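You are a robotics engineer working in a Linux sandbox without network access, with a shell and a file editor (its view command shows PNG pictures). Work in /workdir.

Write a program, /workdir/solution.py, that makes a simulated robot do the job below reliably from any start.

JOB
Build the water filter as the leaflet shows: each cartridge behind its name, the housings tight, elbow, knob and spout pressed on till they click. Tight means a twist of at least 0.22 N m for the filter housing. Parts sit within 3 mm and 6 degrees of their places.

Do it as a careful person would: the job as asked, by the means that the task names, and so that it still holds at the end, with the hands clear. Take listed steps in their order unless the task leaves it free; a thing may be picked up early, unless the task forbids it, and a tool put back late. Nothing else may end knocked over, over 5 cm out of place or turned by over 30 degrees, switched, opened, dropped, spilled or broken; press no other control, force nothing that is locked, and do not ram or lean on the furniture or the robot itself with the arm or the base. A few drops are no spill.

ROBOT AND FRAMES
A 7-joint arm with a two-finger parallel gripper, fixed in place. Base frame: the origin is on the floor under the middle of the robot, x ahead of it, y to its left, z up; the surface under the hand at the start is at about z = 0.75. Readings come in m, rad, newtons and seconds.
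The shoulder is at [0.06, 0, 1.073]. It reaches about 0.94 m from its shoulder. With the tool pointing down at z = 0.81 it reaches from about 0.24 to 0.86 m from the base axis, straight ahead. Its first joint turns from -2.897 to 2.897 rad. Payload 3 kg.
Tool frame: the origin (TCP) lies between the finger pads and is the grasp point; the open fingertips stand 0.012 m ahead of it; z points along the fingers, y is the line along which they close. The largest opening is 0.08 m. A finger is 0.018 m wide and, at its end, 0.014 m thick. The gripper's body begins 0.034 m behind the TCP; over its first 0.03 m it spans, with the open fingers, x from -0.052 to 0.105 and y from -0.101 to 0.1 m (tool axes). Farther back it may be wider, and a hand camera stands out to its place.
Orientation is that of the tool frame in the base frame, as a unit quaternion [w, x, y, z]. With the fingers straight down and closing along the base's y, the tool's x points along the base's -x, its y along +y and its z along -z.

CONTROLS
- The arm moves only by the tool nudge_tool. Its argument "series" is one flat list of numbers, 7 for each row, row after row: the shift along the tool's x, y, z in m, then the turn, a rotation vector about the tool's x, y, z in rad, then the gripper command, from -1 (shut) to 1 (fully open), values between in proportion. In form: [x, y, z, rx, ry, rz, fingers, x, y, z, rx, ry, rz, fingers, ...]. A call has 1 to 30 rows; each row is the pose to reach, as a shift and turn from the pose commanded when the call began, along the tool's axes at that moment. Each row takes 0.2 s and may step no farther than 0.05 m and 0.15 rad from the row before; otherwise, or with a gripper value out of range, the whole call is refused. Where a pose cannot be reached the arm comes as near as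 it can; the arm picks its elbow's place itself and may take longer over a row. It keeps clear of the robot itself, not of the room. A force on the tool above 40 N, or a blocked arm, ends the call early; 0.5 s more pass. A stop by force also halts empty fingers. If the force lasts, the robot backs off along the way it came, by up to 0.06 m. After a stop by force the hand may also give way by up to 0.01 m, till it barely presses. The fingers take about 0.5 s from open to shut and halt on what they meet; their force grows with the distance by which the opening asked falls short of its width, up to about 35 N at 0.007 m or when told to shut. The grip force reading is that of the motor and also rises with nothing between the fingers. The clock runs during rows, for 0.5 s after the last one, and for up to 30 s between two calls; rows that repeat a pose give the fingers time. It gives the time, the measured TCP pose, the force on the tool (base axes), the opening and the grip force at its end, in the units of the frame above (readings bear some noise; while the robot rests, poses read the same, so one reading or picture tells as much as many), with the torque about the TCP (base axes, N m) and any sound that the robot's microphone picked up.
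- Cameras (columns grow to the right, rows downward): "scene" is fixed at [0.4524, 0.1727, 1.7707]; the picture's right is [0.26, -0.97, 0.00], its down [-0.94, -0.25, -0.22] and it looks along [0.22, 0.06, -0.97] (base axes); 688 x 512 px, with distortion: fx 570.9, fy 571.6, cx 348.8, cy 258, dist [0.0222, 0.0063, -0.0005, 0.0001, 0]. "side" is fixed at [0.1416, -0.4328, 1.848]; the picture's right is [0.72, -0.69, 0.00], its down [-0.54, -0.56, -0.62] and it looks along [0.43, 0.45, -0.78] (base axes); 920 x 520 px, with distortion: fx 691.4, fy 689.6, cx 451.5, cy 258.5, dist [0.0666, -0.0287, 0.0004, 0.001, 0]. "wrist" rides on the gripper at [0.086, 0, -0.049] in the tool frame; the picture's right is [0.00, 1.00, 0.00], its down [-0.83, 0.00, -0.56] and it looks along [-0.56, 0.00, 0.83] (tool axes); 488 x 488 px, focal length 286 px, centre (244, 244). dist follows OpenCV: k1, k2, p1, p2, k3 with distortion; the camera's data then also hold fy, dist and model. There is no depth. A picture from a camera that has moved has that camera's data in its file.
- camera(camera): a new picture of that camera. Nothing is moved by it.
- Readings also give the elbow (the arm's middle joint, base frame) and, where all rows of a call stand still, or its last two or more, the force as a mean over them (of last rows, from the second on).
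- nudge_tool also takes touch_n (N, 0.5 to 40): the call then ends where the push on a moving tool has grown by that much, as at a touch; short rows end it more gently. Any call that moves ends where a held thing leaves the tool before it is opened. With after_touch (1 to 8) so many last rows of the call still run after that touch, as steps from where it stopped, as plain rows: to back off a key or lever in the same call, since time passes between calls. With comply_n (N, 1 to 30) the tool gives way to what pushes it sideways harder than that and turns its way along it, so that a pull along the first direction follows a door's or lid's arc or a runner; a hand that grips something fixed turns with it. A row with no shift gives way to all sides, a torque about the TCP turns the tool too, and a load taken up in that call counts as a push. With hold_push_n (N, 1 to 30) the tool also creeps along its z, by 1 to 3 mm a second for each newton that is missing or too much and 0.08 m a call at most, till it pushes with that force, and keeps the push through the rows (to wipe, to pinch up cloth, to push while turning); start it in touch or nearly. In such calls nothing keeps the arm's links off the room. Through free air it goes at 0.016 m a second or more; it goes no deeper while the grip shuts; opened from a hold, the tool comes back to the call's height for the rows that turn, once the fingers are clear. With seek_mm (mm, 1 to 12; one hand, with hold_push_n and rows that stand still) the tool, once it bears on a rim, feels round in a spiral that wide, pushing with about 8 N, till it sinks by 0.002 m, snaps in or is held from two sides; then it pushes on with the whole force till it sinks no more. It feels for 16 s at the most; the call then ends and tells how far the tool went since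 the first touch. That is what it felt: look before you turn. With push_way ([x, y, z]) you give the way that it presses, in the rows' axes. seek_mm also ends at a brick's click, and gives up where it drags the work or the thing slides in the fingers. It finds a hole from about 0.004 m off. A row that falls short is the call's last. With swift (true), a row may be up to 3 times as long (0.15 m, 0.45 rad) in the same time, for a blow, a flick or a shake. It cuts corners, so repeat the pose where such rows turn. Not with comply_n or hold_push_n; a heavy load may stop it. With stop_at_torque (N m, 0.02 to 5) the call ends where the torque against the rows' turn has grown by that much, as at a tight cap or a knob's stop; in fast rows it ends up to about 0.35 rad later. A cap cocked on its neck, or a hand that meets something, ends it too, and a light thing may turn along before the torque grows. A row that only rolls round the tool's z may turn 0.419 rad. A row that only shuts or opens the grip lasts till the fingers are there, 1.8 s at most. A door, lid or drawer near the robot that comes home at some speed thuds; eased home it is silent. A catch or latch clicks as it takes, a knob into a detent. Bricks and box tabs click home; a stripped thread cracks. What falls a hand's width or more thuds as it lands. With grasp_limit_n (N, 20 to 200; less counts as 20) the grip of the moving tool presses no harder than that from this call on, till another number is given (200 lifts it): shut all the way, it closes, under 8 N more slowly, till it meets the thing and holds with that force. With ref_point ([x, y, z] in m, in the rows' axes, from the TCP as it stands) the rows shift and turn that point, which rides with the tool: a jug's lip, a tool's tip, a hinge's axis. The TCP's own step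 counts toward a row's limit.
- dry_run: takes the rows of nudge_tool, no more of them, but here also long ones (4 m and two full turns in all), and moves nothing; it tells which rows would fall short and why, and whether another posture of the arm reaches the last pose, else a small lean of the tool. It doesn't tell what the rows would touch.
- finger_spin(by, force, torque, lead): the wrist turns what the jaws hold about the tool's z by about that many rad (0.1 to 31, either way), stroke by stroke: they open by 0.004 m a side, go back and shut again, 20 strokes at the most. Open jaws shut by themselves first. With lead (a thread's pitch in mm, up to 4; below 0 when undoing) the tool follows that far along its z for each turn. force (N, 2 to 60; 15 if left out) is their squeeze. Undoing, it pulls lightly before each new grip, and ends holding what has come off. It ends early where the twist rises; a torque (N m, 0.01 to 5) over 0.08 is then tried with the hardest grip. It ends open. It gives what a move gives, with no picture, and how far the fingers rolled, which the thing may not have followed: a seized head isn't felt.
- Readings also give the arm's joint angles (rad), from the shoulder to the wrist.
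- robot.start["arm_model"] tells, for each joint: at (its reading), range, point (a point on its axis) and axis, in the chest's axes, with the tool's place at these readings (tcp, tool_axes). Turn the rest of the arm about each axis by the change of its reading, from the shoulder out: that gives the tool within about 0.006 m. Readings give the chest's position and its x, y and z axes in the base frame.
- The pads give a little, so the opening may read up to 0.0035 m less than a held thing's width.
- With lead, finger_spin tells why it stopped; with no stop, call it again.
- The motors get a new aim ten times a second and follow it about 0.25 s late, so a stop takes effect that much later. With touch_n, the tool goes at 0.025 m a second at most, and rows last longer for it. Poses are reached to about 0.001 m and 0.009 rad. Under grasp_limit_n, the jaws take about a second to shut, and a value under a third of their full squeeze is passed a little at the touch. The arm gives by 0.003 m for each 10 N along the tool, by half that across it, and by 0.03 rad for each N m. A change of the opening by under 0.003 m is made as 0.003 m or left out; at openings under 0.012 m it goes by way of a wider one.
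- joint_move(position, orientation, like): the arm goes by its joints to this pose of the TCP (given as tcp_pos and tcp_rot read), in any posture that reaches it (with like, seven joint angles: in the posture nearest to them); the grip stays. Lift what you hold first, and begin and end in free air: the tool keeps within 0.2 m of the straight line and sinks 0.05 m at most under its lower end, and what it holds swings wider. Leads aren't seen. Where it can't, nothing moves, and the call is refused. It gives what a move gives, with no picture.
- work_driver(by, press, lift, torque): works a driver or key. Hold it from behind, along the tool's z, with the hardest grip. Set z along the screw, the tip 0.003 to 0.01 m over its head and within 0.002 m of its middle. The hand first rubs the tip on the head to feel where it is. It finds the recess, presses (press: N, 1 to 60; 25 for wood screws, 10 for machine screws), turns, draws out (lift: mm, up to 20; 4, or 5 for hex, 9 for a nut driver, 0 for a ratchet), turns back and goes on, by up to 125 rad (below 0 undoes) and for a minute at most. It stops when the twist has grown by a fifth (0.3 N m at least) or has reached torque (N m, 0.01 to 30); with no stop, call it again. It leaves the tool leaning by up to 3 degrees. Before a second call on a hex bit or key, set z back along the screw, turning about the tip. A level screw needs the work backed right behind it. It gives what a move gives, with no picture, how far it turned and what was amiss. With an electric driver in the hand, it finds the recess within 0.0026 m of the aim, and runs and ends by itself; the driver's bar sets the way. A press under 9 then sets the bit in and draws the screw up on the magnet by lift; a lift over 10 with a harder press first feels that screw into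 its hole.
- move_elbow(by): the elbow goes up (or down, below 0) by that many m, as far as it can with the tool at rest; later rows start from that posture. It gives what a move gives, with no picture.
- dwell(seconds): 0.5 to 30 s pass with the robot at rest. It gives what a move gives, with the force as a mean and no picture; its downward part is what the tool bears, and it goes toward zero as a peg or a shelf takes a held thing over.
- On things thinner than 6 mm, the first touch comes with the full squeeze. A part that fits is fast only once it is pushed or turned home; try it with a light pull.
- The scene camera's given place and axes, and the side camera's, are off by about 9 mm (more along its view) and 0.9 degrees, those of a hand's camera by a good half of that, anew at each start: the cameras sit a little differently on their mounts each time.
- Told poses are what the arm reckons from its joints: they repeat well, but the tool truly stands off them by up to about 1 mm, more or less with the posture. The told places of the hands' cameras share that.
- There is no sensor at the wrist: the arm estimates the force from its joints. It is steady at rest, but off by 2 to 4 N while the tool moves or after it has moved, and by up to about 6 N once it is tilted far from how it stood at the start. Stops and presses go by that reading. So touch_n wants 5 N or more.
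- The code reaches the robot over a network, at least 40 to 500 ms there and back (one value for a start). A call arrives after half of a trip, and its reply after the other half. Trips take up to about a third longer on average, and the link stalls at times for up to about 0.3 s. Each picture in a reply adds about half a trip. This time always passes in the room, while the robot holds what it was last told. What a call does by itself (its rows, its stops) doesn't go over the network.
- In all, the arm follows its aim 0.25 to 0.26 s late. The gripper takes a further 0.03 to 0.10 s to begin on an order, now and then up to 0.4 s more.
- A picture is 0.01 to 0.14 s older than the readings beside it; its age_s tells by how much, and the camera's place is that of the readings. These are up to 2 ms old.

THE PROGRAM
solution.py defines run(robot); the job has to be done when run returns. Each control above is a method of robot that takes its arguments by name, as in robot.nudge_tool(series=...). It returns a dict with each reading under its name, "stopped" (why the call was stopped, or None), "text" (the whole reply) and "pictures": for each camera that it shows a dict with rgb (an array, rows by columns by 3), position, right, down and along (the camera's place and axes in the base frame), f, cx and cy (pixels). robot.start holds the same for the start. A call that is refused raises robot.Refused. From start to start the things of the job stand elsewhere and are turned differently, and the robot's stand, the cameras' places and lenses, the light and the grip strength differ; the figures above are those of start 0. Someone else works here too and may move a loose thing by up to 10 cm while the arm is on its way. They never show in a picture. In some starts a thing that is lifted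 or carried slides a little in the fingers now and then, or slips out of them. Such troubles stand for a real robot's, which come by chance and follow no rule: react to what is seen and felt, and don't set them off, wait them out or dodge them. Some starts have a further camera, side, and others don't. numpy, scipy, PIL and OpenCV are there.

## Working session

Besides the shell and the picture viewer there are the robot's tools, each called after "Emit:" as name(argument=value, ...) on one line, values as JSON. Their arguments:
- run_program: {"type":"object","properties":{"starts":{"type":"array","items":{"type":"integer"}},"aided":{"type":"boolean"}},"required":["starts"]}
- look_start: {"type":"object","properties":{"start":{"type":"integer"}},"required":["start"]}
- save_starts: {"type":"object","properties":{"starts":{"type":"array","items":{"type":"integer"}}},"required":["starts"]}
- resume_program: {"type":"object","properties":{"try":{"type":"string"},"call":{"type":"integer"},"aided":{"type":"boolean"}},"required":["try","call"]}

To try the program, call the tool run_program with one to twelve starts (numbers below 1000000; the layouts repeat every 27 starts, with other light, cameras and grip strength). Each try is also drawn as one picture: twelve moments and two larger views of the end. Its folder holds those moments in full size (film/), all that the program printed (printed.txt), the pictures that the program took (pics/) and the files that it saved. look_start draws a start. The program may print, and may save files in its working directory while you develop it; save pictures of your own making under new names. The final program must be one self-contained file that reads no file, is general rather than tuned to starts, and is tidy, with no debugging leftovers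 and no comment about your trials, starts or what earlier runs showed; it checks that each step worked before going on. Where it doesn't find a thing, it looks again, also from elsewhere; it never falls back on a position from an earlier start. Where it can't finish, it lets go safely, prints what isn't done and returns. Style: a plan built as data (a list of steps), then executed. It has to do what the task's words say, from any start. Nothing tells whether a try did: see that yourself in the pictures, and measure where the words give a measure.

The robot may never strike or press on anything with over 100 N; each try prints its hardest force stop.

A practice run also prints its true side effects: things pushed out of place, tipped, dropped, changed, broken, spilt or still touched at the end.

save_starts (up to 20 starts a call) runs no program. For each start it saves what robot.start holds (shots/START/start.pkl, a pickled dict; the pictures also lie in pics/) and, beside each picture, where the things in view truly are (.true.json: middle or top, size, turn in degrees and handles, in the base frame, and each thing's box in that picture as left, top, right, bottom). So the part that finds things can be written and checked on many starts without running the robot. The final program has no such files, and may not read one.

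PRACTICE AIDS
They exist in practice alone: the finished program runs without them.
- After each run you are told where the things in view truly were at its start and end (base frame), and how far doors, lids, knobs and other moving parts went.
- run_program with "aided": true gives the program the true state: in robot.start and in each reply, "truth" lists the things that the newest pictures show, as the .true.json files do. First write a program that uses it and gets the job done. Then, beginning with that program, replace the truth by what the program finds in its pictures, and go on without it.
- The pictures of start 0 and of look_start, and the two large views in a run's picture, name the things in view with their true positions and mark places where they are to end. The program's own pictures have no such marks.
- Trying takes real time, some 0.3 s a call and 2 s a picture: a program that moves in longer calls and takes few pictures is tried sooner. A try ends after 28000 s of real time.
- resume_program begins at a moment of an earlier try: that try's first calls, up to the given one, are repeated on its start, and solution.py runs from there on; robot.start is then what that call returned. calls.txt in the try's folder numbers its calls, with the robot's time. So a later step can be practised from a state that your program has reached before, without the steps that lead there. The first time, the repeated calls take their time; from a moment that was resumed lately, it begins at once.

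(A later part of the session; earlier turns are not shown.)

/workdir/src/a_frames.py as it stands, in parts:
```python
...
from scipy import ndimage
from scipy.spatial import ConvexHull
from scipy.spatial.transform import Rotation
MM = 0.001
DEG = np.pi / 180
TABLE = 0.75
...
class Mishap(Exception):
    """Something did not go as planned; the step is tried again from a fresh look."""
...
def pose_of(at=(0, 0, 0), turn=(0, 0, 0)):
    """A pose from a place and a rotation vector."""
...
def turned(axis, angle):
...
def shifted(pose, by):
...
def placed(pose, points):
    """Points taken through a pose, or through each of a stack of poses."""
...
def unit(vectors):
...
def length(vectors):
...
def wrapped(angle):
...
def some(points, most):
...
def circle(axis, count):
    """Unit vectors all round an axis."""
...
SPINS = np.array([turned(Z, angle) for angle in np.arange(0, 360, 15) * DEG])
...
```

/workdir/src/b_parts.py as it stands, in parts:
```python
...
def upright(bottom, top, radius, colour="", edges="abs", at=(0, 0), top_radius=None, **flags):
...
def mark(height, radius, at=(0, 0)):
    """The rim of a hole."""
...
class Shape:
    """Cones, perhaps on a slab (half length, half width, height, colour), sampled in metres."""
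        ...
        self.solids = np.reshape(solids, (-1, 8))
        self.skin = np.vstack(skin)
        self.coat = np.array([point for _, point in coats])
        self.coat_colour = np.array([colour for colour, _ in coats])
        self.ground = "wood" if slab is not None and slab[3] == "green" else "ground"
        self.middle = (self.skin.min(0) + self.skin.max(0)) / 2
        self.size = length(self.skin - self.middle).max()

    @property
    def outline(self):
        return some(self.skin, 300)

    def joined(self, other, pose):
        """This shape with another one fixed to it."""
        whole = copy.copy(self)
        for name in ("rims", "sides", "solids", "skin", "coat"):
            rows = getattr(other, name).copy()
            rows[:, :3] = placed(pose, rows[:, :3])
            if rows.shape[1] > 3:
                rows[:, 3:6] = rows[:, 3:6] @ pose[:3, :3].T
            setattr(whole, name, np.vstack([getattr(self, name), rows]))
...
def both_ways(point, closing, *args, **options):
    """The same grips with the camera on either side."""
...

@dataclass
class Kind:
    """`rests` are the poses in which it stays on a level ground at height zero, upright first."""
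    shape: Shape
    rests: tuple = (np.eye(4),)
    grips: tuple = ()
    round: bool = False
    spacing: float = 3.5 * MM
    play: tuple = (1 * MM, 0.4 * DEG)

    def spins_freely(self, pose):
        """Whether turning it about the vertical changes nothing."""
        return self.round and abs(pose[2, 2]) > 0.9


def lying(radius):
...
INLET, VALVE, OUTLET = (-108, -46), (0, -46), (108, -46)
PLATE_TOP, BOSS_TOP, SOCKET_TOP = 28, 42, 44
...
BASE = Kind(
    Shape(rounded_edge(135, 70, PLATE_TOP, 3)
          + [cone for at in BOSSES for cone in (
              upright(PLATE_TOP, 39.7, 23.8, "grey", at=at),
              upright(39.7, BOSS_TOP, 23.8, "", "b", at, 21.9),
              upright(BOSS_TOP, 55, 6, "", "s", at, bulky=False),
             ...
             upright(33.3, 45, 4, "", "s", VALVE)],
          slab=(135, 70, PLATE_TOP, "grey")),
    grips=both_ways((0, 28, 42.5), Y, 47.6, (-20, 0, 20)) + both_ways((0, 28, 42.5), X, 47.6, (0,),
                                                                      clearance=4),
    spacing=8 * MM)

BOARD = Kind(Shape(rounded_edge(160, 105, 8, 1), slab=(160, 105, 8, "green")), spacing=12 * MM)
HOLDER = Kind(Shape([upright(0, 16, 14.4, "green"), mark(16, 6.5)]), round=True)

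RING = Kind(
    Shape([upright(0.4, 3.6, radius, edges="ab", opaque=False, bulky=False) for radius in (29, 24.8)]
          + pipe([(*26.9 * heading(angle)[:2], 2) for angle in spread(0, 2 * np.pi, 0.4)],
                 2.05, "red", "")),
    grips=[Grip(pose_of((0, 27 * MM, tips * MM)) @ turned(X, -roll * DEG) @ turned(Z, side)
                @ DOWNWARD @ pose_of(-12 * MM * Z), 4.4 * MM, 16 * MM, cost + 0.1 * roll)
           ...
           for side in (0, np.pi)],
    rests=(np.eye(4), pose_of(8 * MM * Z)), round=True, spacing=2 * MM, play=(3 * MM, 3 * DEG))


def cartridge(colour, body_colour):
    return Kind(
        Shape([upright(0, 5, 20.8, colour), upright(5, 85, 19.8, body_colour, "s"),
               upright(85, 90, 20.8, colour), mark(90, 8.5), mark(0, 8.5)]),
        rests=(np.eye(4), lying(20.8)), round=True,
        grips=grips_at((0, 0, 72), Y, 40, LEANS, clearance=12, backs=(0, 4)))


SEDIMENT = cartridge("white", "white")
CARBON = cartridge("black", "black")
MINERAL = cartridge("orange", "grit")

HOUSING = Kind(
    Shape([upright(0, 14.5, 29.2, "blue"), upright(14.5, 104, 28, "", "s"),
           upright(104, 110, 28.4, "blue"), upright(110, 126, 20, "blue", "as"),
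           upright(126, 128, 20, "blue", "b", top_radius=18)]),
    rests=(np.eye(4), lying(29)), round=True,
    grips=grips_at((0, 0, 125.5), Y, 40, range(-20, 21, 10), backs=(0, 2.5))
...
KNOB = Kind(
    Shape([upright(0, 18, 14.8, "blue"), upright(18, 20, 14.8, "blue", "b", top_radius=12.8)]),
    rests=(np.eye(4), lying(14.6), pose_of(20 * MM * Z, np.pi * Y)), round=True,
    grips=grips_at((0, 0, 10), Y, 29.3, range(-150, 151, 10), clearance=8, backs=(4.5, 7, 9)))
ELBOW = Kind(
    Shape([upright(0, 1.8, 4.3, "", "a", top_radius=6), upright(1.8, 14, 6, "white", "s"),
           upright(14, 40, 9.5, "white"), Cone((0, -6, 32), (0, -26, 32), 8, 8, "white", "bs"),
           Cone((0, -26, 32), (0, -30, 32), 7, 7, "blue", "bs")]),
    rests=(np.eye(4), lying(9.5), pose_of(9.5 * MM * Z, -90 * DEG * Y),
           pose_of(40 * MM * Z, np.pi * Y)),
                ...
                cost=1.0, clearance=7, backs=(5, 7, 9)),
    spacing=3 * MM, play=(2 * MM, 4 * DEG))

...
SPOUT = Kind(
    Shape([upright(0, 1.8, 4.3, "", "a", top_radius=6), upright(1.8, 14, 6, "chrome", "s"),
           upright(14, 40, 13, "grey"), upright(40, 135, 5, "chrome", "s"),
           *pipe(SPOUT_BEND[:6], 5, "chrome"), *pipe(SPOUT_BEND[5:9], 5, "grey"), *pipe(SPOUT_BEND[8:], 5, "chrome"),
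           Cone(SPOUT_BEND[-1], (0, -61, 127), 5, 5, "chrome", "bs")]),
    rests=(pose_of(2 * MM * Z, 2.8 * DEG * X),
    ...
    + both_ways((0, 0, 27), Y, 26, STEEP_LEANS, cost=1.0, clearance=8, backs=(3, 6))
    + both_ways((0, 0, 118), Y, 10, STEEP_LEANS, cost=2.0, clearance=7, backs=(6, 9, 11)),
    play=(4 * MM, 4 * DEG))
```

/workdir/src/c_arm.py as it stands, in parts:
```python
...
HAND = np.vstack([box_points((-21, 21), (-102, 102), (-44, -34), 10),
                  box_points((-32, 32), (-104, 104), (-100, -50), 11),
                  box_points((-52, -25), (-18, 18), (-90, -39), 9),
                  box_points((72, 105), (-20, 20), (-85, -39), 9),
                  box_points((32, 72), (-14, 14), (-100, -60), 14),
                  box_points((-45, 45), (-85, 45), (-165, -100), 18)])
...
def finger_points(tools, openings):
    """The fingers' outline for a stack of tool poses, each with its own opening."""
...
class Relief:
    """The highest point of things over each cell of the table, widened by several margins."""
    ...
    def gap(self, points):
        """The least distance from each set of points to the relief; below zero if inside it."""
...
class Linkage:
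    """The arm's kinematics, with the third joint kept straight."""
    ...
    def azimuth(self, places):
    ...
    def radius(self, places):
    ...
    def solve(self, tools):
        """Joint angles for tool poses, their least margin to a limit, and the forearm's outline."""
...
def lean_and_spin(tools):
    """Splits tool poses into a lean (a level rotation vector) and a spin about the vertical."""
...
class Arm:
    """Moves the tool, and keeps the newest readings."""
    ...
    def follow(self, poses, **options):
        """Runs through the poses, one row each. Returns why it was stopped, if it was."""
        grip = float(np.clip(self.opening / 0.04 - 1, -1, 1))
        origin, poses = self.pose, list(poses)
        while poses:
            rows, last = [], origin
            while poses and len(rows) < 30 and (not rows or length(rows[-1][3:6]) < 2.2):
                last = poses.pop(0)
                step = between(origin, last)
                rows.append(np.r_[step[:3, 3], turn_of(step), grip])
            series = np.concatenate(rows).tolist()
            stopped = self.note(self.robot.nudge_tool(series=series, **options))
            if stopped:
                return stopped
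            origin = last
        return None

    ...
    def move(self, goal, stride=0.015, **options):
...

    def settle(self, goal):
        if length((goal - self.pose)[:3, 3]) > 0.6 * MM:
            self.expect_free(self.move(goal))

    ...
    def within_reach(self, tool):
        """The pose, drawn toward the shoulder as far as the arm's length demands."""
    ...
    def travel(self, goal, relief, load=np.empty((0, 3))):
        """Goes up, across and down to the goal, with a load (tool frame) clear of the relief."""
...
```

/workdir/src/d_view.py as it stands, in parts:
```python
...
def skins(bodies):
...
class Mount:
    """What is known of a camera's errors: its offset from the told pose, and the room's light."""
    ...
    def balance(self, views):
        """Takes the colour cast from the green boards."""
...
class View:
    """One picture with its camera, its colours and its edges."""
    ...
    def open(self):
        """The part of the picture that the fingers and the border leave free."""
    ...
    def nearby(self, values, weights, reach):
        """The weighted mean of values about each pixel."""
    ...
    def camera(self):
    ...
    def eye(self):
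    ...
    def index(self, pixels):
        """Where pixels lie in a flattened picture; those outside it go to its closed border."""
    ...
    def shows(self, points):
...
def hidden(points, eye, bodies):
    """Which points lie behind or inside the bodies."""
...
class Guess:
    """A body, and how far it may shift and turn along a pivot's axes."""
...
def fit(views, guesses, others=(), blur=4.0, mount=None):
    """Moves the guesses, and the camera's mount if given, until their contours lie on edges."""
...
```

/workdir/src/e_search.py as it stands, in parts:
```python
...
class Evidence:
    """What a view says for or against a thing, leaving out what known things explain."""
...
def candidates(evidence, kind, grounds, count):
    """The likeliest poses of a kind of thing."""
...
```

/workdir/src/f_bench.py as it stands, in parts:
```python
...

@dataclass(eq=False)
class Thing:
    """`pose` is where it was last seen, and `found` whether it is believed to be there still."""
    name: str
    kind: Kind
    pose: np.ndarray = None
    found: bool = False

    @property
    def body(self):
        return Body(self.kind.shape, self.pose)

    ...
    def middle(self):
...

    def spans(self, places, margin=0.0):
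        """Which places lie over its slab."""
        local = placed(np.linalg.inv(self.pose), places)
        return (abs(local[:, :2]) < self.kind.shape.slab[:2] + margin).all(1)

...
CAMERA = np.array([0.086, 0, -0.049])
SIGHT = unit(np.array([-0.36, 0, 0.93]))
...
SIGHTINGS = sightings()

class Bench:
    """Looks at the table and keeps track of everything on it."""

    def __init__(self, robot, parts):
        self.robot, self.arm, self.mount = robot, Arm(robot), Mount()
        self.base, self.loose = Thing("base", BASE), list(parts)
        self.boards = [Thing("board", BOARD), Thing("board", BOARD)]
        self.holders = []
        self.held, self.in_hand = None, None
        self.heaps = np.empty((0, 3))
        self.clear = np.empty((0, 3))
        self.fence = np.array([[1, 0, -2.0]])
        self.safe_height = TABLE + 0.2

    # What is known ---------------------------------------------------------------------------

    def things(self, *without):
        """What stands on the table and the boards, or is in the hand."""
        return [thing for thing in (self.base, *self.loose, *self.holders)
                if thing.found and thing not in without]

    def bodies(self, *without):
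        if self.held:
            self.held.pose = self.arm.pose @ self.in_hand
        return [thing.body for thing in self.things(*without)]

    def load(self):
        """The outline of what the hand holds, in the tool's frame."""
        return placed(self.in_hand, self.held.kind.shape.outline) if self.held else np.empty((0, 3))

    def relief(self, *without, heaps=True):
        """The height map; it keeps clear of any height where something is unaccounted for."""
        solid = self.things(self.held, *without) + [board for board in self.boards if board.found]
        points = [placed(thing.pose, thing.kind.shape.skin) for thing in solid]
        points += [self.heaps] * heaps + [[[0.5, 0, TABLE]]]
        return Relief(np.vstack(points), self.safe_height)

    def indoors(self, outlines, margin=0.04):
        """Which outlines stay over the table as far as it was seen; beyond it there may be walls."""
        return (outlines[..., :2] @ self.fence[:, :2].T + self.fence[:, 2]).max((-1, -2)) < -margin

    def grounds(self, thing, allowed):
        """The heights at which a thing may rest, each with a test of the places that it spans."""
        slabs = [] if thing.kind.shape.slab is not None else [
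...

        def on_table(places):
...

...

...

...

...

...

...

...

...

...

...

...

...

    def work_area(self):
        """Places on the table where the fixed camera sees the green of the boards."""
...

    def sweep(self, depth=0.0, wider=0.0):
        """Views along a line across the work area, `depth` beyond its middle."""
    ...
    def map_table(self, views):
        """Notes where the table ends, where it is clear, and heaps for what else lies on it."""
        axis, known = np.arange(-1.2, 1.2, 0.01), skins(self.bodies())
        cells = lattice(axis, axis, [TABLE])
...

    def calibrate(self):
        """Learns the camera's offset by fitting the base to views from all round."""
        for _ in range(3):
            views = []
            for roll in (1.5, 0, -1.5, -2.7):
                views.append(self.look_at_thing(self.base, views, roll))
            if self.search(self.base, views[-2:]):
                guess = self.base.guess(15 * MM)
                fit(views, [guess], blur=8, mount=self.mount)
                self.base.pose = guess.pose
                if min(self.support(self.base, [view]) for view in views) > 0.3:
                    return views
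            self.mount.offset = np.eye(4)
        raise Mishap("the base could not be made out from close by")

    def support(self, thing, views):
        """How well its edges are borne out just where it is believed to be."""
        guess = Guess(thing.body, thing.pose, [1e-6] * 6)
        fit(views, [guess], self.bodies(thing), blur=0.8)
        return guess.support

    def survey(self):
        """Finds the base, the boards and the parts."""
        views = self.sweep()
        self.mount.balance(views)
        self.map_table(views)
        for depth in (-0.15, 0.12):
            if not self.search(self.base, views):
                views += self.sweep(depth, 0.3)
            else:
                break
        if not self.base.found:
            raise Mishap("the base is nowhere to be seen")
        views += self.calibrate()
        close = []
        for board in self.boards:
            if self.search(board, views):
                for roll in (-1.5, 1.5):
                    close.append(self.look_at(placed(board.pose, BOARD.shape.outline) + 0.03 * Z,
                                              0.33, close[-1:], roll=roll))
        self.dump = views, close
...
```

View /workdir/viz/m.png

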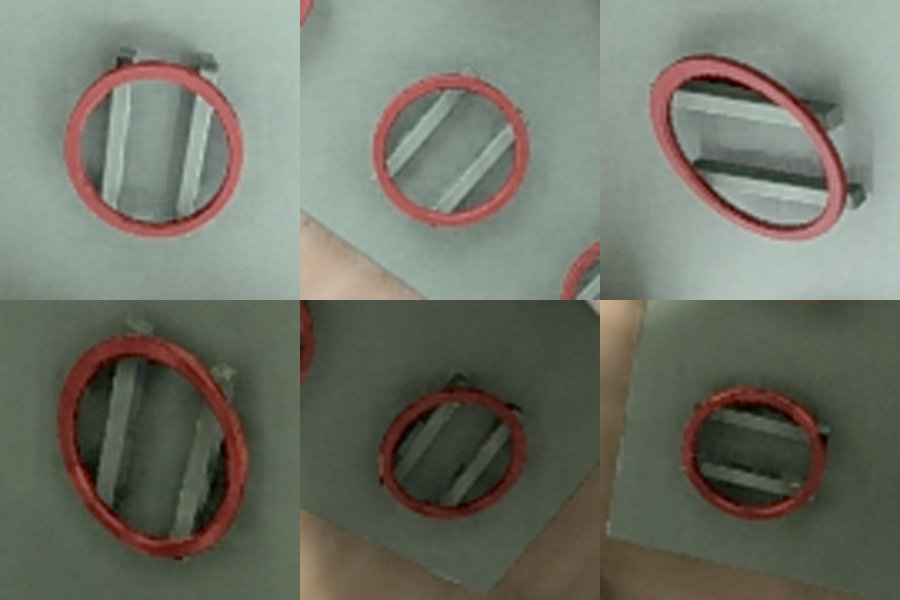

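```bash
cd /workdir; python - <<'E'
p='src/b_parts.py'; s=open(p).read()
s=s.replace('''@dataclass
class Kind:
    """`rests` are the poses in which it stays on a level ground at height zero, upright first."""
    shape: Shape
''','''@dataclass(eq=False)
class Kind:
    """A kind of thing.

    likely: the likeness from which it counts as seen; rests: its poses on level ground at height
    zero, upright first; spacing: the step of a search for it; play: how far its height and tilt
    stray from a rest; stemmed: it stands upright only in a holder; squat: it can be let go tilted.
    """
    shape: Shape
    likely: float
''')
s=s.replace('''    play: tuple = (1 * MM, 0.4 * DEG)
''','''    play: tuple = (1 * MM, 0.4 * DEG)
    stemmed: bool = False
    squat: bool = False
''')
s=s.replace('''          slab=(135, 70, PLATE_TOP, "grey")),
    grips=both_ways((0, 28, 42.5), Y, 47.6, (-20, 0, 20)) + both_ways((0, 28, 42.5), X, 47.6, (0,),
                                                                      clearance=4),
    spacing=8 * MM)''','''          slab=(135, 70, PLATE_TOP, "grey")),
    likely=0.45, spacing=8 * MM,
    grips=[grip for point, width, cost in (((0, 28, 42.5), 47.6, 0), ((*VALVE, 47.5), 8, 6),
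                                           ((*OUTLET, 45), 23.4, 9))
           for closing in (X, Y) for grip in both_ways(point, closing, width, (-20, 0, 20), cost, 7,
                                                       backs=(0, 3))])''')
s=s.replace('slab=(160, 105, 8, "green")), spacing=12 * MM)','slab=(160, 105, 8, "green")), likely=0.3,\n             spacing=12 * MM)')
s=s.replace('HOLDER = Kind(Shape([upright(0, 16, 14.4, "green"), mark(16, 6.5)]), round=True)','HOLDER = Shape([upright(0, 16, 14.4, "green"), mark(16, 6.5)])\nHOLDERS = [(-100, 58, 8), (115, 58, 8)]')
s=s.replace('rests=(np.eye(4), pose_of(8 * MM * Z)), round=True, spacing=2 * MM, play=(3 * MM, 3 * DEG))','likely=0.36, rests=(np.eye(4), pose_of(8 * MM * Z)), round=True, spacing=2 * MM,\n    play=(3 * MM, 3 * DEG))')
s=s.replace('def cartridge(colour, body_colour):','def cartridge(colour, body_colour, likely):').replace('        rests=(np.eye(4), lying(20.8)), round=True,','        likely, rests=(np.eye(4), lying(20.8)), round=True,')
s=s.replace('cartridge("white", "white")','cartridge("white", "white", 0.47)').replace('cartridge("black", "black")','cartridge("black", "black", 0.35)').replace('cartridge("orange", "grit")','cartridge("orange", "grit", 0.55)')
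s=s.replace('    rests=(np.eye(4), lying(29)), round=True,','    likely=0.42, rests=(np.eye(4), lying(29)), round=True,')
s=s.replace('    rests=(np.eye(4), lying(14.6), pose_of(20 * MM * Z, np.pi * Y)), round=True,','    likely=0.45, rests=(np.eye(4), lying(14.6), pose_of(20 * MM * Z, np.pi * Y)),\n    round=True, squat=True, spacing=3 * MM,')
s=s.replace('spacing=3 * MM, play=(2 * MM, 4 * DEG))','likely=0.38, spacing=3 * MM, play=(2 * MM, 4 * DEG), stemmed=True, squat=True)')
s=s.replace('    play=(4 * MM, 4 * DEG))','    likely=0.33, play=(3 * MM, 3 * DEG), stemmed=True)')
s=s.replace('backs=(6, 9, 11))','backs=(9, 11, 13, 15))')
open(p,'w').write(s)

p='src/c_arm.py'; s=open(p).read()
s=s.replace('''            if stopped:
                return stopped
            origin = last''','''            if stopped and "left the tool" in stopped:
                raise Mishap("the part slipped from the fingers")
            if stopped:
                return stopped
            origin = last''')
s=s.replace('''    def settle(self, goal):''','''    def feel(self, goal, force=8.0):
        """Moves gently toward the goal until something is met. Returns how much way is left."""
        left = np.inf
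        for _ in range(3):
            stopped = self.move(goal, 0.005, touch_n=force)
            before, left = left, length((goal - self.pose)[:3, 3])
            if not stopped or before - left < 1 * MM:
                break
        return left

    def settle(self, goal):''')
open(p,'w').write(s)

p='src/f_bench.py'; s=open(p).read()
a=s.index('class Bench:')
s=s[:a]+'''class Bench:
    """Looks at the table and keeps track of everything on it."""

    def __init__(self, robot, parts):
        self.robot, self.arm, self.mount = robot, Arm(robot), Mount()
        self.base, self.loose = Thing("base", BASE), list(parts)
        self.boards = [Thing("board", BOARD), Thing("board", BOARD)]
        self.tray, self.holders = None, []
        self.held, self.grip, self.in_hand = None, None, None
        self.heaps, self.clear = np.empty((2, 0, 3))
        self.fence = np.array([[1, 0, -2.0]])

    # What is known ---------------------------------------------------------------------------

    def things(self, *without):
        return [thing for thing in (self.base, *self.loose, *self.boards)
                if thing.found and thing not in without]

    def bodies(self, *without):
        if self.held:
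            self.held.pose = self.arm.pose @ self.in_hand
        return [thing.body for thing in self.things(*without)]

    def load(self):
        """The outline of what the hand holds, in the tool's frame."""
        return placed(self.in_hand, self.held.kind.shape.outline) if self.held else np.empty((0, 3))

    def relief(self, *without, heaps=True):
        """The height map. While anything is unaccounted for, it is high everywhere."""
        points = [skins(self.bodies(self.held, *without)), [[0.5, 0, TABLE]], *[self.heaps] * heaps]
        complete = all(thing.found for thing in (self.base, *self.loose))
        return Relief(np.vstack(points), TABLE if complete else TABLE + 0.19)

    def indoors(self, outlines, margin=0.04):
        """Which outlines stay over the table as far as it was seen; beyond it there may be walls."""
        return (outlines[..., :2] @ self.fence[:, :2].T + self.fence[:, 2]).max((-1, -2)) < -margin

    def join_to_base(self, thing, seat):
        self.loose.remove(thing)
        self.base.kind = replace(self.base.kind,
                                 shape=self.base.kind.shape.joined(thing.kind.shape, seat))

    # Looking ---------------------------------------------------------------------------------

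    def go(self, tool):
        self.arm.travel(tool, self.relief(), self.load())

    def snap(self):
        fingers = finger_points(self.arm.pose[None], self.arm.width)[0]
        picture = self.robot.camera(camera="wrist")["pictures"]["wrist"]
        return View(picture, self.mount, np.split(fingers, 2))

    def look_at(self, points, distance, earlier=(), subject=None, roll=None):
        """A view of the points from a free and easy place, and from a new side if possible.

        `roll` asks for a spin of the hand, from the one that has the camera toward the robot."""
        linkage, target = self.arm.linkage, (points.min(0) + points.max(0)) / 2
        tools = np.tile(SIGHTINGS, (3, 1, 1))
        distances = distance + np.repeat([0, 0.06, 0.14], len(SIGHTINGS))
        sights = tools[:, :3, :3] @ SIGHT
        eyes = target - distances[:, None] * sights
        tools[:, :3, 3] = eyes - tools[:, :3, :3] @ CAMERA
        joints, margins, forearms = linkage.solve(tools)
        outlines = np.concatenate([placed(tools, np.vstack([HAND[::3], self.load()])), forearms,
                                   finger_points(tools, self.arm.width)[:, ::3]], 1)
        leans, spins = lean_and_spin(tools)
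        costs = (20 * (distances - distance) + 2 * length(leans) ** 2
                 + 0.3 * abs(joints[:, 6] - self.arm.reading["joint angles"][6])
                 + 60 * np.maximum(linkage.stretch(tools) - Linkage.EASY_REACH, 0)
                 + 100 * (margins < 0.15) + 1000 * (self.relief().gap(outlines) < 20 * MM)
                 + 1000 * ~self.indoors(outlines[:, ::5]))
        if roll is not None:
            costs += 2 * wrapped(spins - linkage.azimuth(target) - roll) ** 2
        for view in earlier:
            costs += 5 * np.exp(-(length(unit(target - view.eye) - sights) / 0.45) ** 2)
        others, best = self.bodies(subject, self.held), np.argsort(costs)[:60]
        costs = costs[best] + [12 * hidden(some(points, 60), eyes[k], others).mean() for k in best]
        if costs.min() >= 1000:
            raise Mishap("there is no room to look from")
        self.go(self.arm.within_reach(tools[best[np.argmin(costs)]]))
        return self.snap()

    def look_at_thing(self, thing, earlier=(), roll=None):
        return self.look_at(thing.outline, 0.25 + 0.35 * thing.kind.shape.size, earlier, thing, roll)

    def evidence(self, views, thing, on_base=False):
        """What the views say about one thing, given all the others."""
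        if thing in self.boards:
            known = skins(board.body for board in self.boards if board.found and board is not thing)
            return [Evidence(view, known) for view in views]
        if not on_base or self.base not in self.things(thing):
            return [Evidence(view, skins(self.bodies(thing, *self.boards))) for view in views]
        base, flat = skins([self.base.body]), self.base.kind.shape.skin[:, 2] == PLATE_TOP * MM
        known = np.vstack([skins(self.bodies(thing, self.base, *self.boards)), base[~flat]])
        return [Evidence(view, known, base[flat]) for view in views]

    def likeness(self, thing, views):
        on_base = self.base.found and self.base.spans(thing.middle[None], 0.02)[0]
        return likeness(self.evidence(views, thing, on_base), thing.body)

    def refine(self, thing, views, slack=8 * MM, blur=4.0):
        """Fits a thing to the views."""
        guess = thing.guess(slack)
        fit(views, [guess], self.bodies(thing), blur)
        thing.pose = guess.pose

    def support(self, thing, views):
        """How well its edges are borne out just where it is believed to be."""
        guess = Guess(thing.body, thing.pose, [1e-6] * 6)
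        fit(views, [guess], self.bodies(thing), blur=0.8)
        return guess.support

    # Finding things --------------------------------------------------------------------------

    def grounds(self, thing, on_base, allowed):
        """The heights at which a thing may rest, each with a test of the places that it spans."""
        slabs = [slab for slab in ([self.base] if on_base else self.boards)
                 if slab.found and thing.kind.shape.slab is None]

        def on_table(places):
            return allowed(places) & ~np.any([slab.spans(places, -0.03) for slab in slabs], 0)

        return [(TABLE, on_table)] * (not on_base) + [
            (TABLE + slab.kind.shape.slab[2],
             lambda places, slab=slab: allowed(places) & slab.spans(places, 0.03)) for slab in slabs]

    def search(self, thing, views, near=None, within=0.2):
        """The pose at which the views show a thing best, if they show it, and its likeness."""
        def allowed(places):
            inside = abs(self.arm.linkage.radius(places) - 0.6) < 0.37
            return inside if near is None else inside & (length((places - near)[:, :2]) < within)

        kind, others = thing.kind, self.bodies(thing)
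        best, best_score = None, kind.likely
        for on_base in (False, True):
            grounds = self.grounds(thing, on_base, allowed)
            if grounds and best is None:
                evidence = self.evidence(views, thing, on_base)
                for pose in candidates(evidence, kind, grounds, 5):
                    guess = replace(thing, pose=pose).guess(3 * kind.spacing)
                    fit(views, [guess], others, blur=kind.spacing / (0.75 * MM))
                    score = likeness(evidence, guess.body)
                    if score > best_score:
                        best, best_score = guess.pose, score
        return best, best_score

    def spot(self, thing, views, near=None):
        """Takes a thing's pose from the views, and tells whether they show it."""
        pose, _ = self.search(thing, views, near)
        thing.found = pose is not None
        if thing.found:
            thing.pose = pose
        return thing.found

    def find(self, thing):
        """Looks for a thing about its last place, and then all over the table."""
        thing.found, views = False, []
        if thing.pose is not None:
            near = np.r_[thing.middle[:2], TABLE + 0.02]
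            for _ in range(4):
                views.append(self.look_at(near + 0.08 * circle(Z, 20), 0.34, views))
                if len(views) > 1 and self.spot(thing, views, near):
                    return views
        for depth in (0.0, -0.2, 0.12):
            views += self.sweep(depth, 0.3)
            if self.spot(thing, views):
                return views
        raise Mishap(f"the {thing.name} is nowhere to be seen")

    def locate(self, thing):
        """Makes sure of a thing and its neighbours with a fresh look; returns views that show it."""
        for _ in range(4):
            for missing in (self.base, *self.loose):
                if not missing.found:
                    self.find(missing)
            views = [self.look_at_thing(thing)]
            if not self.has_stayed(thing, views):
                views = self.find(thing)[-2:]
                views.append(self.look_at_thing(thing, views))
                self.refine(thing, views)
                thing.found = self.likeness(thing, views[-1:]) > 0.8 * thing.kind.likely
            self.review(views[-1], thing)
            if all(each.found for each in (self.base, *self.loose)):
                return views
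        raise Mishap(f"the {thing.name} could not be made out")

    def has_stayed(self, thing, views):
        """Whether the views show a thing where it was, and no better nearby."""
        self.refine(thing, views, 4 * MM)
        score = self.likeness(thing, views)
        return (score > 0.85 * thing.kind.likely
                and score > self.search(thing, views, thing.middle, 0.15)[1] - 0.1)

    def review(self, view, *without):
        """Notices which things in plain sight are no longer where they were."""
        for thing in self.things(self.held, *self.boards, *without):
            points = thing.outline
            plain = view.shows(points) & ~hidden(points, view.eye, self.bodies(thing))
            if plain.mean() > 0.6 and length(thing.middle - view.eye) < 0.45:
                if self.likeness(thing, [view]) < 0.75 * thing.kind.likely:
                    thing.found = False

    # Getting to know the table ---------------------------------------------------------------

'''+s[s.index('    def work_area'):s.index('    def calibrate')]+'''    def calibrate(self):
        """Learns the camera's offset by fitting the base to views from all round."""
        for _ in range(3):
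            views = []
            for roll in (1.5, 0, -1.5, -2.7):
                views.append(self.look_at_thing(self.base, views, roll))
            if self.spot(self.base, views[-2:]):
                guess = self.base.guess(15 * MM)
                fit(views, [guess], blur=8, mount=self.mount)
                self.base.pose = guess.pose
                if min(self.support(self.base, [view]) for view in views) > 0.3:
                    return views
                self.mount.offset = np.eye(4)
            else:
                self.find(self.base)
        raise Mishap("the base could not be made out from close by")

    def note_holders(self):
        """The housings' board has two holders along the side that the housings leave free."""
        housings = [thing.middle for thing in self.things() if thing.kind is HOUSING]
        boards = [board for board in self.boards
                  if housings and board.found and board.spans(np.array(housings)).sum() > 1]
        if boards:
            self.tray = tray = boards[0]
            row, robot = placed(np.linalg.inv(tray.pose), [np.median(housings, 0), self.arm.linkage.shoulder])
            self.holders = [pose_of(np.multiply(at, [-np.sign(robot[0]), -np.sign(row[1]), 1]) * MM)
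                            for at in HOLDERS]
            for holder in self.holders:
                tray.kind = replace(tray.kind, shape=tray.kind.shape.joined(HOLDER, holder))

    def survey(self):
        """Finds the base, the boards and the parts."""
        wide = self.sweep()
        self.mount.balance(wide)
        self.map_table(wide)
        if not self.spot(self.base, wide):
            wide = self.find(self.base)
        around, close = self.calibrate(), []
        for board in self.boards:
            if self.spot(board, wide + around):
                for roll in (-1.5, 1.5):
                    close.append(self.look_at(board.outline + 0.03 * Z, 0.33, close[-1:], board, roll))
        for thing in sorted(self.loose, key=lambda thing: -thing.kind.likely * thing.kind.shape.size):
            self.spot(thing, close + wide)
        self.note_holders()
        things = self.things()
        guesses = [thing.guess() for thing in things]
        fit(around + close, guesses, blur=2, mount=self.mount)
        for thing, guess in zip(things, guesses):
            thing.pose = guess.pose
        self.map_table(wide + around + close)
'''
s=s.replace('''        for thing in sorted(self.loose, key=lambda thing: -thing.kind.likely * thing.kind.shape.size):''','''        for thing in sorted(self.loose, key=lambda thing: (thing.kind.stemmed, -thing.kind.shape.size * thing.kind.round)):''')
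s=s.replace("np.arange(-1.2, 1.2, 0.01), skins(self.bodies())","np.arange(-1.2, 1.2, 0.01), skins(self.bodies(*self.boards))")
s=s.replace('''    def spans(self''','''    @property
    def outline(self):
        return placed(self.pose, self.kind.shape.outline)

    def spans(self''')
open(p,'w').write(s)
E
cat > src/g_route.py <<'E'


# ---------------------------------------------------------------------------------------------
# Choosing grips, and stops on the way where one grip cannot do
# ---------------------------------------------------------------------------------------------

BACK_OUT = pose_of(-0.04 * Z)
REGRIP_COST = 8.0


class Place(NamedTuple):
    """A pose on a carrier (None: the table), and the depth by which a part goes into it."""
    carrier: Thing
    local: np.ndarray
    depth: float = 0.0

    @property
    def pose(self):
        return self.local if self.carrier is None else self.carrier.pose @ self.local


class Room:
    """Rates tool poses by the room about the hand and the arm, and by how easily they are reached."""

    def __init__(self, bench, *without):
        self.bench, self.linkage = bench, bench.arm.linkage
        self.firm, self.heaped = bench.relief(*without, heaps=False), bench.relief(*without)

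    def costs(self, tools, openings):
        """Infinite where the tool cannot stand, or cannot back out along the fingers."""
        costs = np.full(len(tools), np.inf)
        tilts = np.arccos(np.clip(-tools[:, 2, 2], -1, 1))
        stretch = np.maximum(self.linkage.stretch(tools), self.linkage.stretch(tools @ BACK_OUT))
        worth = np.flatnonzero((tilts < 68 * DEG) & (abs(tools[:, 2, 1]) < 0.24) & (stretch < Linkage.REACH))
        for batch in np.array_split(worth, 1 + len(worth) // 300):
            if len(batch):
                costs[batch] = self.crowding(tools[batch], openings[batch])
        return (costs + 1.5 * tilts ** 2 + 10 * tools[:, 2, 1] ** 2
                + 100 * np.maximum(stretch - Linkage.EASY_REACH, 0))

    def crowding(self, tools, openings):
        costs = np.full(len(tools), np.inf)
        fingers, hand = finger_points(tools, openings), placed(tools, HAND)
        free = np.flatnonzero(self.firm.gap(fingers) > 0.5 * MM)
        free = free[self.firm.gap(hand[free]) > 3 * MM]
        if len(free):
            _, margins, forearms = self.linkage.solve(tools[free])
            back = BACK_OUT[2, 3] * tools[free, None, :3, 2]
            fingers, body = fingers[free], np.concatenate([hand[free], forearms], 1)
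            near = np.minimum(self.firm.gap(fingers + 5 * MM * Z), self.firm.gap(fingers + back / 2))
            wide = np.minimum(self.firm.gap(body), self.firm.gap(body + back))
            wide = np.minimum(wide, self.firm.gap(fingers + back) + 2 * MM)
            sound = (margins > 0.08) & (wide > 3 * MM) & self.bench.indoors(body[:, ::7] + back, 0.02)
            brushing = np.maximum(6 * MM - self.heaped.gap(body), 0)
            costs[free[sound]] = (8 * np.exp(-np.maximum(near, -MM) / (2.5 * MM))
                                  + 12 * np.exp(-np.maximum(wide, 0) / (4 * MM))
                                  + 150 * brushing + 10 * np.maximum(0.35 - margins, 0))[sound]
        return costs

    def rate(self, kind, poses, grips=None):
        """For a part at each pose: the cost of each grip, and its best spin about its own axis."""
        grips, spins = grips or kind.grips, SPINS if kind.round else SPINS[:1]
        tools = np.array(poses)[:, None, None] @ spins @ np.array([grip.tool for grip in grips])[:, None]
        openings = np.broadcast_to(np.array([grip.opening for grip in grips])[:, None], tools.shape[:3])
        costs = self.costs(tools.reshape(-1, 4, 4), openings.ravel()).reshape(tools.shape[:3])
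        return costs.min(2), spins[costs.argmin(2)]


class Route:
    """The cheapest way of a part to its place, with up to two stops to change the grip."""

    def __init__(self, bench, thing, goal):
        self.bench, self.thing, self.kind, self.goal = bench, thing, thing.kind, goal
        self.room = Room(bench, thing)
        self.own = np.array([grip.cost for grip in self.kind.grips])
        (direct,), (self.goal_spins,) = self.room.rate(self.kind, [goal.pose])
        self.direct = direct + self.own

    def stops(self):
        """Places to leave the part at, each with the pose that it then rests in."""
        bench, kind, stops = self.bench, self.kind, []
        if kind.stemmed:
            for holder in bench.holders:
                places = [Place(bench.tray, holder @ pose_of(2 * MM * Z) @ spin, 14 * MM) for spin in SPINS]
                stops += [(place, place.pose) for place in places]
        spot = self.free_spot()
        for rest in kind.rests[kind.stemmed:3] if spot is not None else ():
            for yaw in SPINS[:1] if kind.spins_freely(rest) else SPINS[::2]:
                for tilt in (0, -30 * DEG, 30 * DEG) if kind.squat else (0,):
                    poses = [yaw @ rest @ turned(Y, angle) for angle in (tilt, 0)]
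                    left, lying_pose = (shifted(pose, spot - self.footing(pose)) for pose in poses)
                    stops.append((Place(None, left), lying_pose))
        outline = kind.shape.outline
        return [(place, rests) for place, rests in stops
                if self.room.firm.gap(placed(place.pose, outline) + (place.depth + 2 * MM) * Z) > 0]

    def footing(self, pose):
        """The point under the part's middle, level with its lowest point."""
        points = placed(pose, self.kind.shape.skin)
        return np.r_[points[:, :2].mean(0), points[:, 2].min()]

    def free_spot(self):
        """A bare place on the table, within easy reach and far from everything."""
        bench, cells = self.bench, self.bench.clear
        if not len(cells):
            return None
        others = np.vstack([some(bench.heaps, 500) if len(bench.heaps) else bench.heaps,
                            *(thing.outline for thing in bench.things(self.thing))])
        room = KDTree(others[:, :2]).query(cells[:, :2])[0]
        return cells[np.argmax(np.minimum(room, 0.13) - 0.5 * abs(bench.arm.linkage.radius(cells) - 0.45))]

    @cached_property
    def detour(self):
        """For each grip: the cost by way of the best stop, and that stop."""
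        stops = self.stops()
        if not stops:
            return np.full(len(self.own), np.inf), [None] * len(self.own)
        leaving, spins = self.room.rate(self.kind, [place.pose for place, _ in stops])
        taking, settled = leaving.copy(), [k for k, (place, rests) in enumerate(stops)
                                           if not np.allclose(place.pose, rests)]
        if settled:
            taking[settled] = self.room.rate(self.kind, [stops[k][1] for k in settled])[0]
            leaving[settled] += 3
        onward = self.direct
        for _ in range(2):
            costs = leaving + (taking + onward).min(1, keepdims=True) + REGRIP_COST + self.own
            onward = np.minimum(self.direct, costs.min(0))
        return costs.min(0), [stops[k][0]._replace(local=stops[k][0].local @ spins[k, grip])
                              for grip, k in enumerate(costs.argmin(0))]

    def first_grip(self):
        """The grip to take the part with, and the tool's pose in the part's frame."""
        (costs,), (spins,) = self.room.rate(self.kind, [self.thing.pose])
        totals = costs + self.direct
        if totals.min() > costs.min() + REGRIP_COST + 2 and np.isfinite(costs).any():
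            totals = np.minimum(totals, costs + self.detour[0])
        if not np.isfinite(totals).any():
            raise Mishap(f"there is no way to take the {self.thing.name} to its place")
        best = int(np.argmin(totals))
        self.total = totals[best], costs[best], self.direct[best]
        return self.kind.grips[best], spins[best] @ self.kind.grips[best].tool

    def destination(self, grip):
        """Where to go with the part in this grip, spun so that the grip's tool pose applies."""
        number = next(k for k, each in enumerate(self.kind.grips) if each is grip)
        if self.direct[number] > REGRIP_COST + 2 and self.detour[0][number] < self.direct[number]:
            return self.detour[1][number]
        if not np.isfinite(self.direct[number]):
            raise Mishap(f"there is no room to put the {self.thing.name} down")
        return self.goal._replace(local=self.goal.local @ self.goal_spins[number])
E
sed -i 's/from scipy.spatial import ConvexHull/from scipy.spatial import ConvexHull, KDTree/' src/a_frames.py
cat > t9.py <<'E'
from dv import *
from scipy.spatial import cKDTree
for nm,k in dict(ring=RING,cart=CARBON,hous=HOUSING,knob=KNOB,elbow=ELBOW,spout=SPOUT).items():
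    tr=cKDTree(k.shape.skin); bad=[]
    for g in k.grips:
        d=min(tr.query(placed(g.tool@pose_of(-b*Z),HAND))[0].min() for b in (0,.02))
        f=min(tr.query(finger_points((g.tool@pose_of(-b*Z))[None],g.opening)[0])[0].min() for b in (0,.015,.03))
        a=g.tool[:3,2]; 
        if d<.006 or f<.003: bad.append((round(g.width*1000),int(round(np.degrees(np.arccos(-a[2])))),'cam'+('up' if g.tool[2,0]>0 else 'dn'),round(g.cost,1),round(d*1000),round(f*1000)))
    print(nm,len(k.grips),sorted(set(bad)))
E
python t9.py
```

```text
ring 16 []
cart 26 []
hous 23 [(40, 20, 'camdn', 0.0, 26, 2), (40, 20, 'camup', 0.0, 26, 2), (57, 30, 'camdn', 2.5, 5, 10), (57, 30, 'camup', 2.5, 5, 10), (57, 40, 'camdn', 2.5, 6, 10), (57, 40, 'camup', 2.5, 6, 10), (57, 50, 'camdn', 2.5, 6, 10), (57, 50, 'camup', 2.5, 6, 10)]
knob 93 []
elbow 196 [(19, 50, 'camdn', 0.0, 6, 8), (19, 50, 'camup', 0.0, 6, 8), (19, 60, 'camdn', 0.0, 6, 8), (19, 60, 'camup', 0.0, 6, 8)]
spout 234 [(10, 10, 'camdn', 0.0, 5, 9), (10, 10, 'camup', 0.0, 5, 9), (10, 20, 'camdn', 0.0, 1, 9), (10, 20, 'camup', 0.0, 1, 9), (10, 25, 'camdn', 3.1, 1, 2), (10, 25, 'camdn', 3.3, 1, 2), (10, 25, 'camdn', 3.6, 1, 2), (10, 25, 'camdn', 3.8, 2, 2), (10, 25, 'camup', 3.1, 1, 2), (10, 25, 'camup', 3.3, 1, 2), (10, 25, 'camup', 3.6, 1, 2), (10, 25, 'camup', 3.8, 2, 2), (10, 30, 'camdn', 0.0, 0, 9), (10, 30, 'camdn', 3.1, 1, 4), (10, 30, 'camdn', 3.3, 0, 5), (10, 30, 'camdn', 3.6, 2, 4), (10, 30, 'camdn', 3.8, 4, 4), (10, 30, 'camup', 0.0, 0, 9), (10, 30, 'camup', 3.1, 1, 4), (10, 30, 'camup', 3.3, 0, 5), (10, 30, 'camup', 3.6, 2, 4), (10, 30, 'camup', 3.8, 4, 4), (10, 35, 'camdn', 3.1, 3, 6), (10, 35, 'camdn', 3.3, 4, 6), (10, 35, 'camdn', 3.6, 5, 7), (10, 35, 'camup', 3.1, 3, 6), (10, 35, 'camup', 3.3, 4, 6), (10, 35, 'camup',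 3.6, 5, 7), (10, 40, 'camdn', 0.0, 1, 9), (10, 40, 'camup', 0.0, 0, 9), (26, 25, 'camdn', 1.4, 0, 8), (26, 25, 'camdn', 1.7, 0, 8), (26, 25, 'camup', 1.4, 0, 8), (26, 25, 'camup', 1.7, 0, 8), (26, 30, 'camdn', 1.4, 0, 8), (26, 30, 'camdn', 1.7, 0, 8), (26, 30, 'camup', 1.4, 0, 8), (26, 30, 'camup', 1.7, 0, 8), (26, 35, 'camdn', 1.4, 1, 8), (26, 35, 'camdn', 1.7, 1, 8), (26, 35, 'camup', 1.4, 0, 8), (26, 35, 'camup', 1.7, 0, 8), (26, 40, 'camdn', 1.4, 1, 8), (26, 40, 'camdn', 1.7, 1, 8), (26, 40, 'camup', 1.4, 0, 8), (26, 40, 'camup', 1.7, 0, 8), (26, 45, 'camdn', 1.4, 0, 8), (26, 45, 'camdn', 1.7, 0, 8), (26, 45, 'camup', 1.4, 1, 8), (26, 45, 'camup', 1.7, 0, 8), (26, 50, 'camdn', 1.4, 0, 8), (26, 50, 'camdn', 1.7, 2, 8), (26, 50, 'camup', 1.4, 0, 8), (26, 50, 'camup', 1.7, 1, 8), (26, 55, 'camdn', 1.4, 1, 8), (26, 55, 'camdn', 1.7, 2, 8), (26, 55, 'camup', 1.4, 0, 8), (26, 55, 'camup', 1.7, 0, 8), (26, 60, 'camdn', 1.4, 5, 8), (26, 60, 'camup', 1.4, 1, 8), (26, 60, 'camup', 1.7, 0, 8), (26, 65, 'camup', 1.4, 0, 8), (26, 65, 'camup', 1.7, 0, 8)]
```

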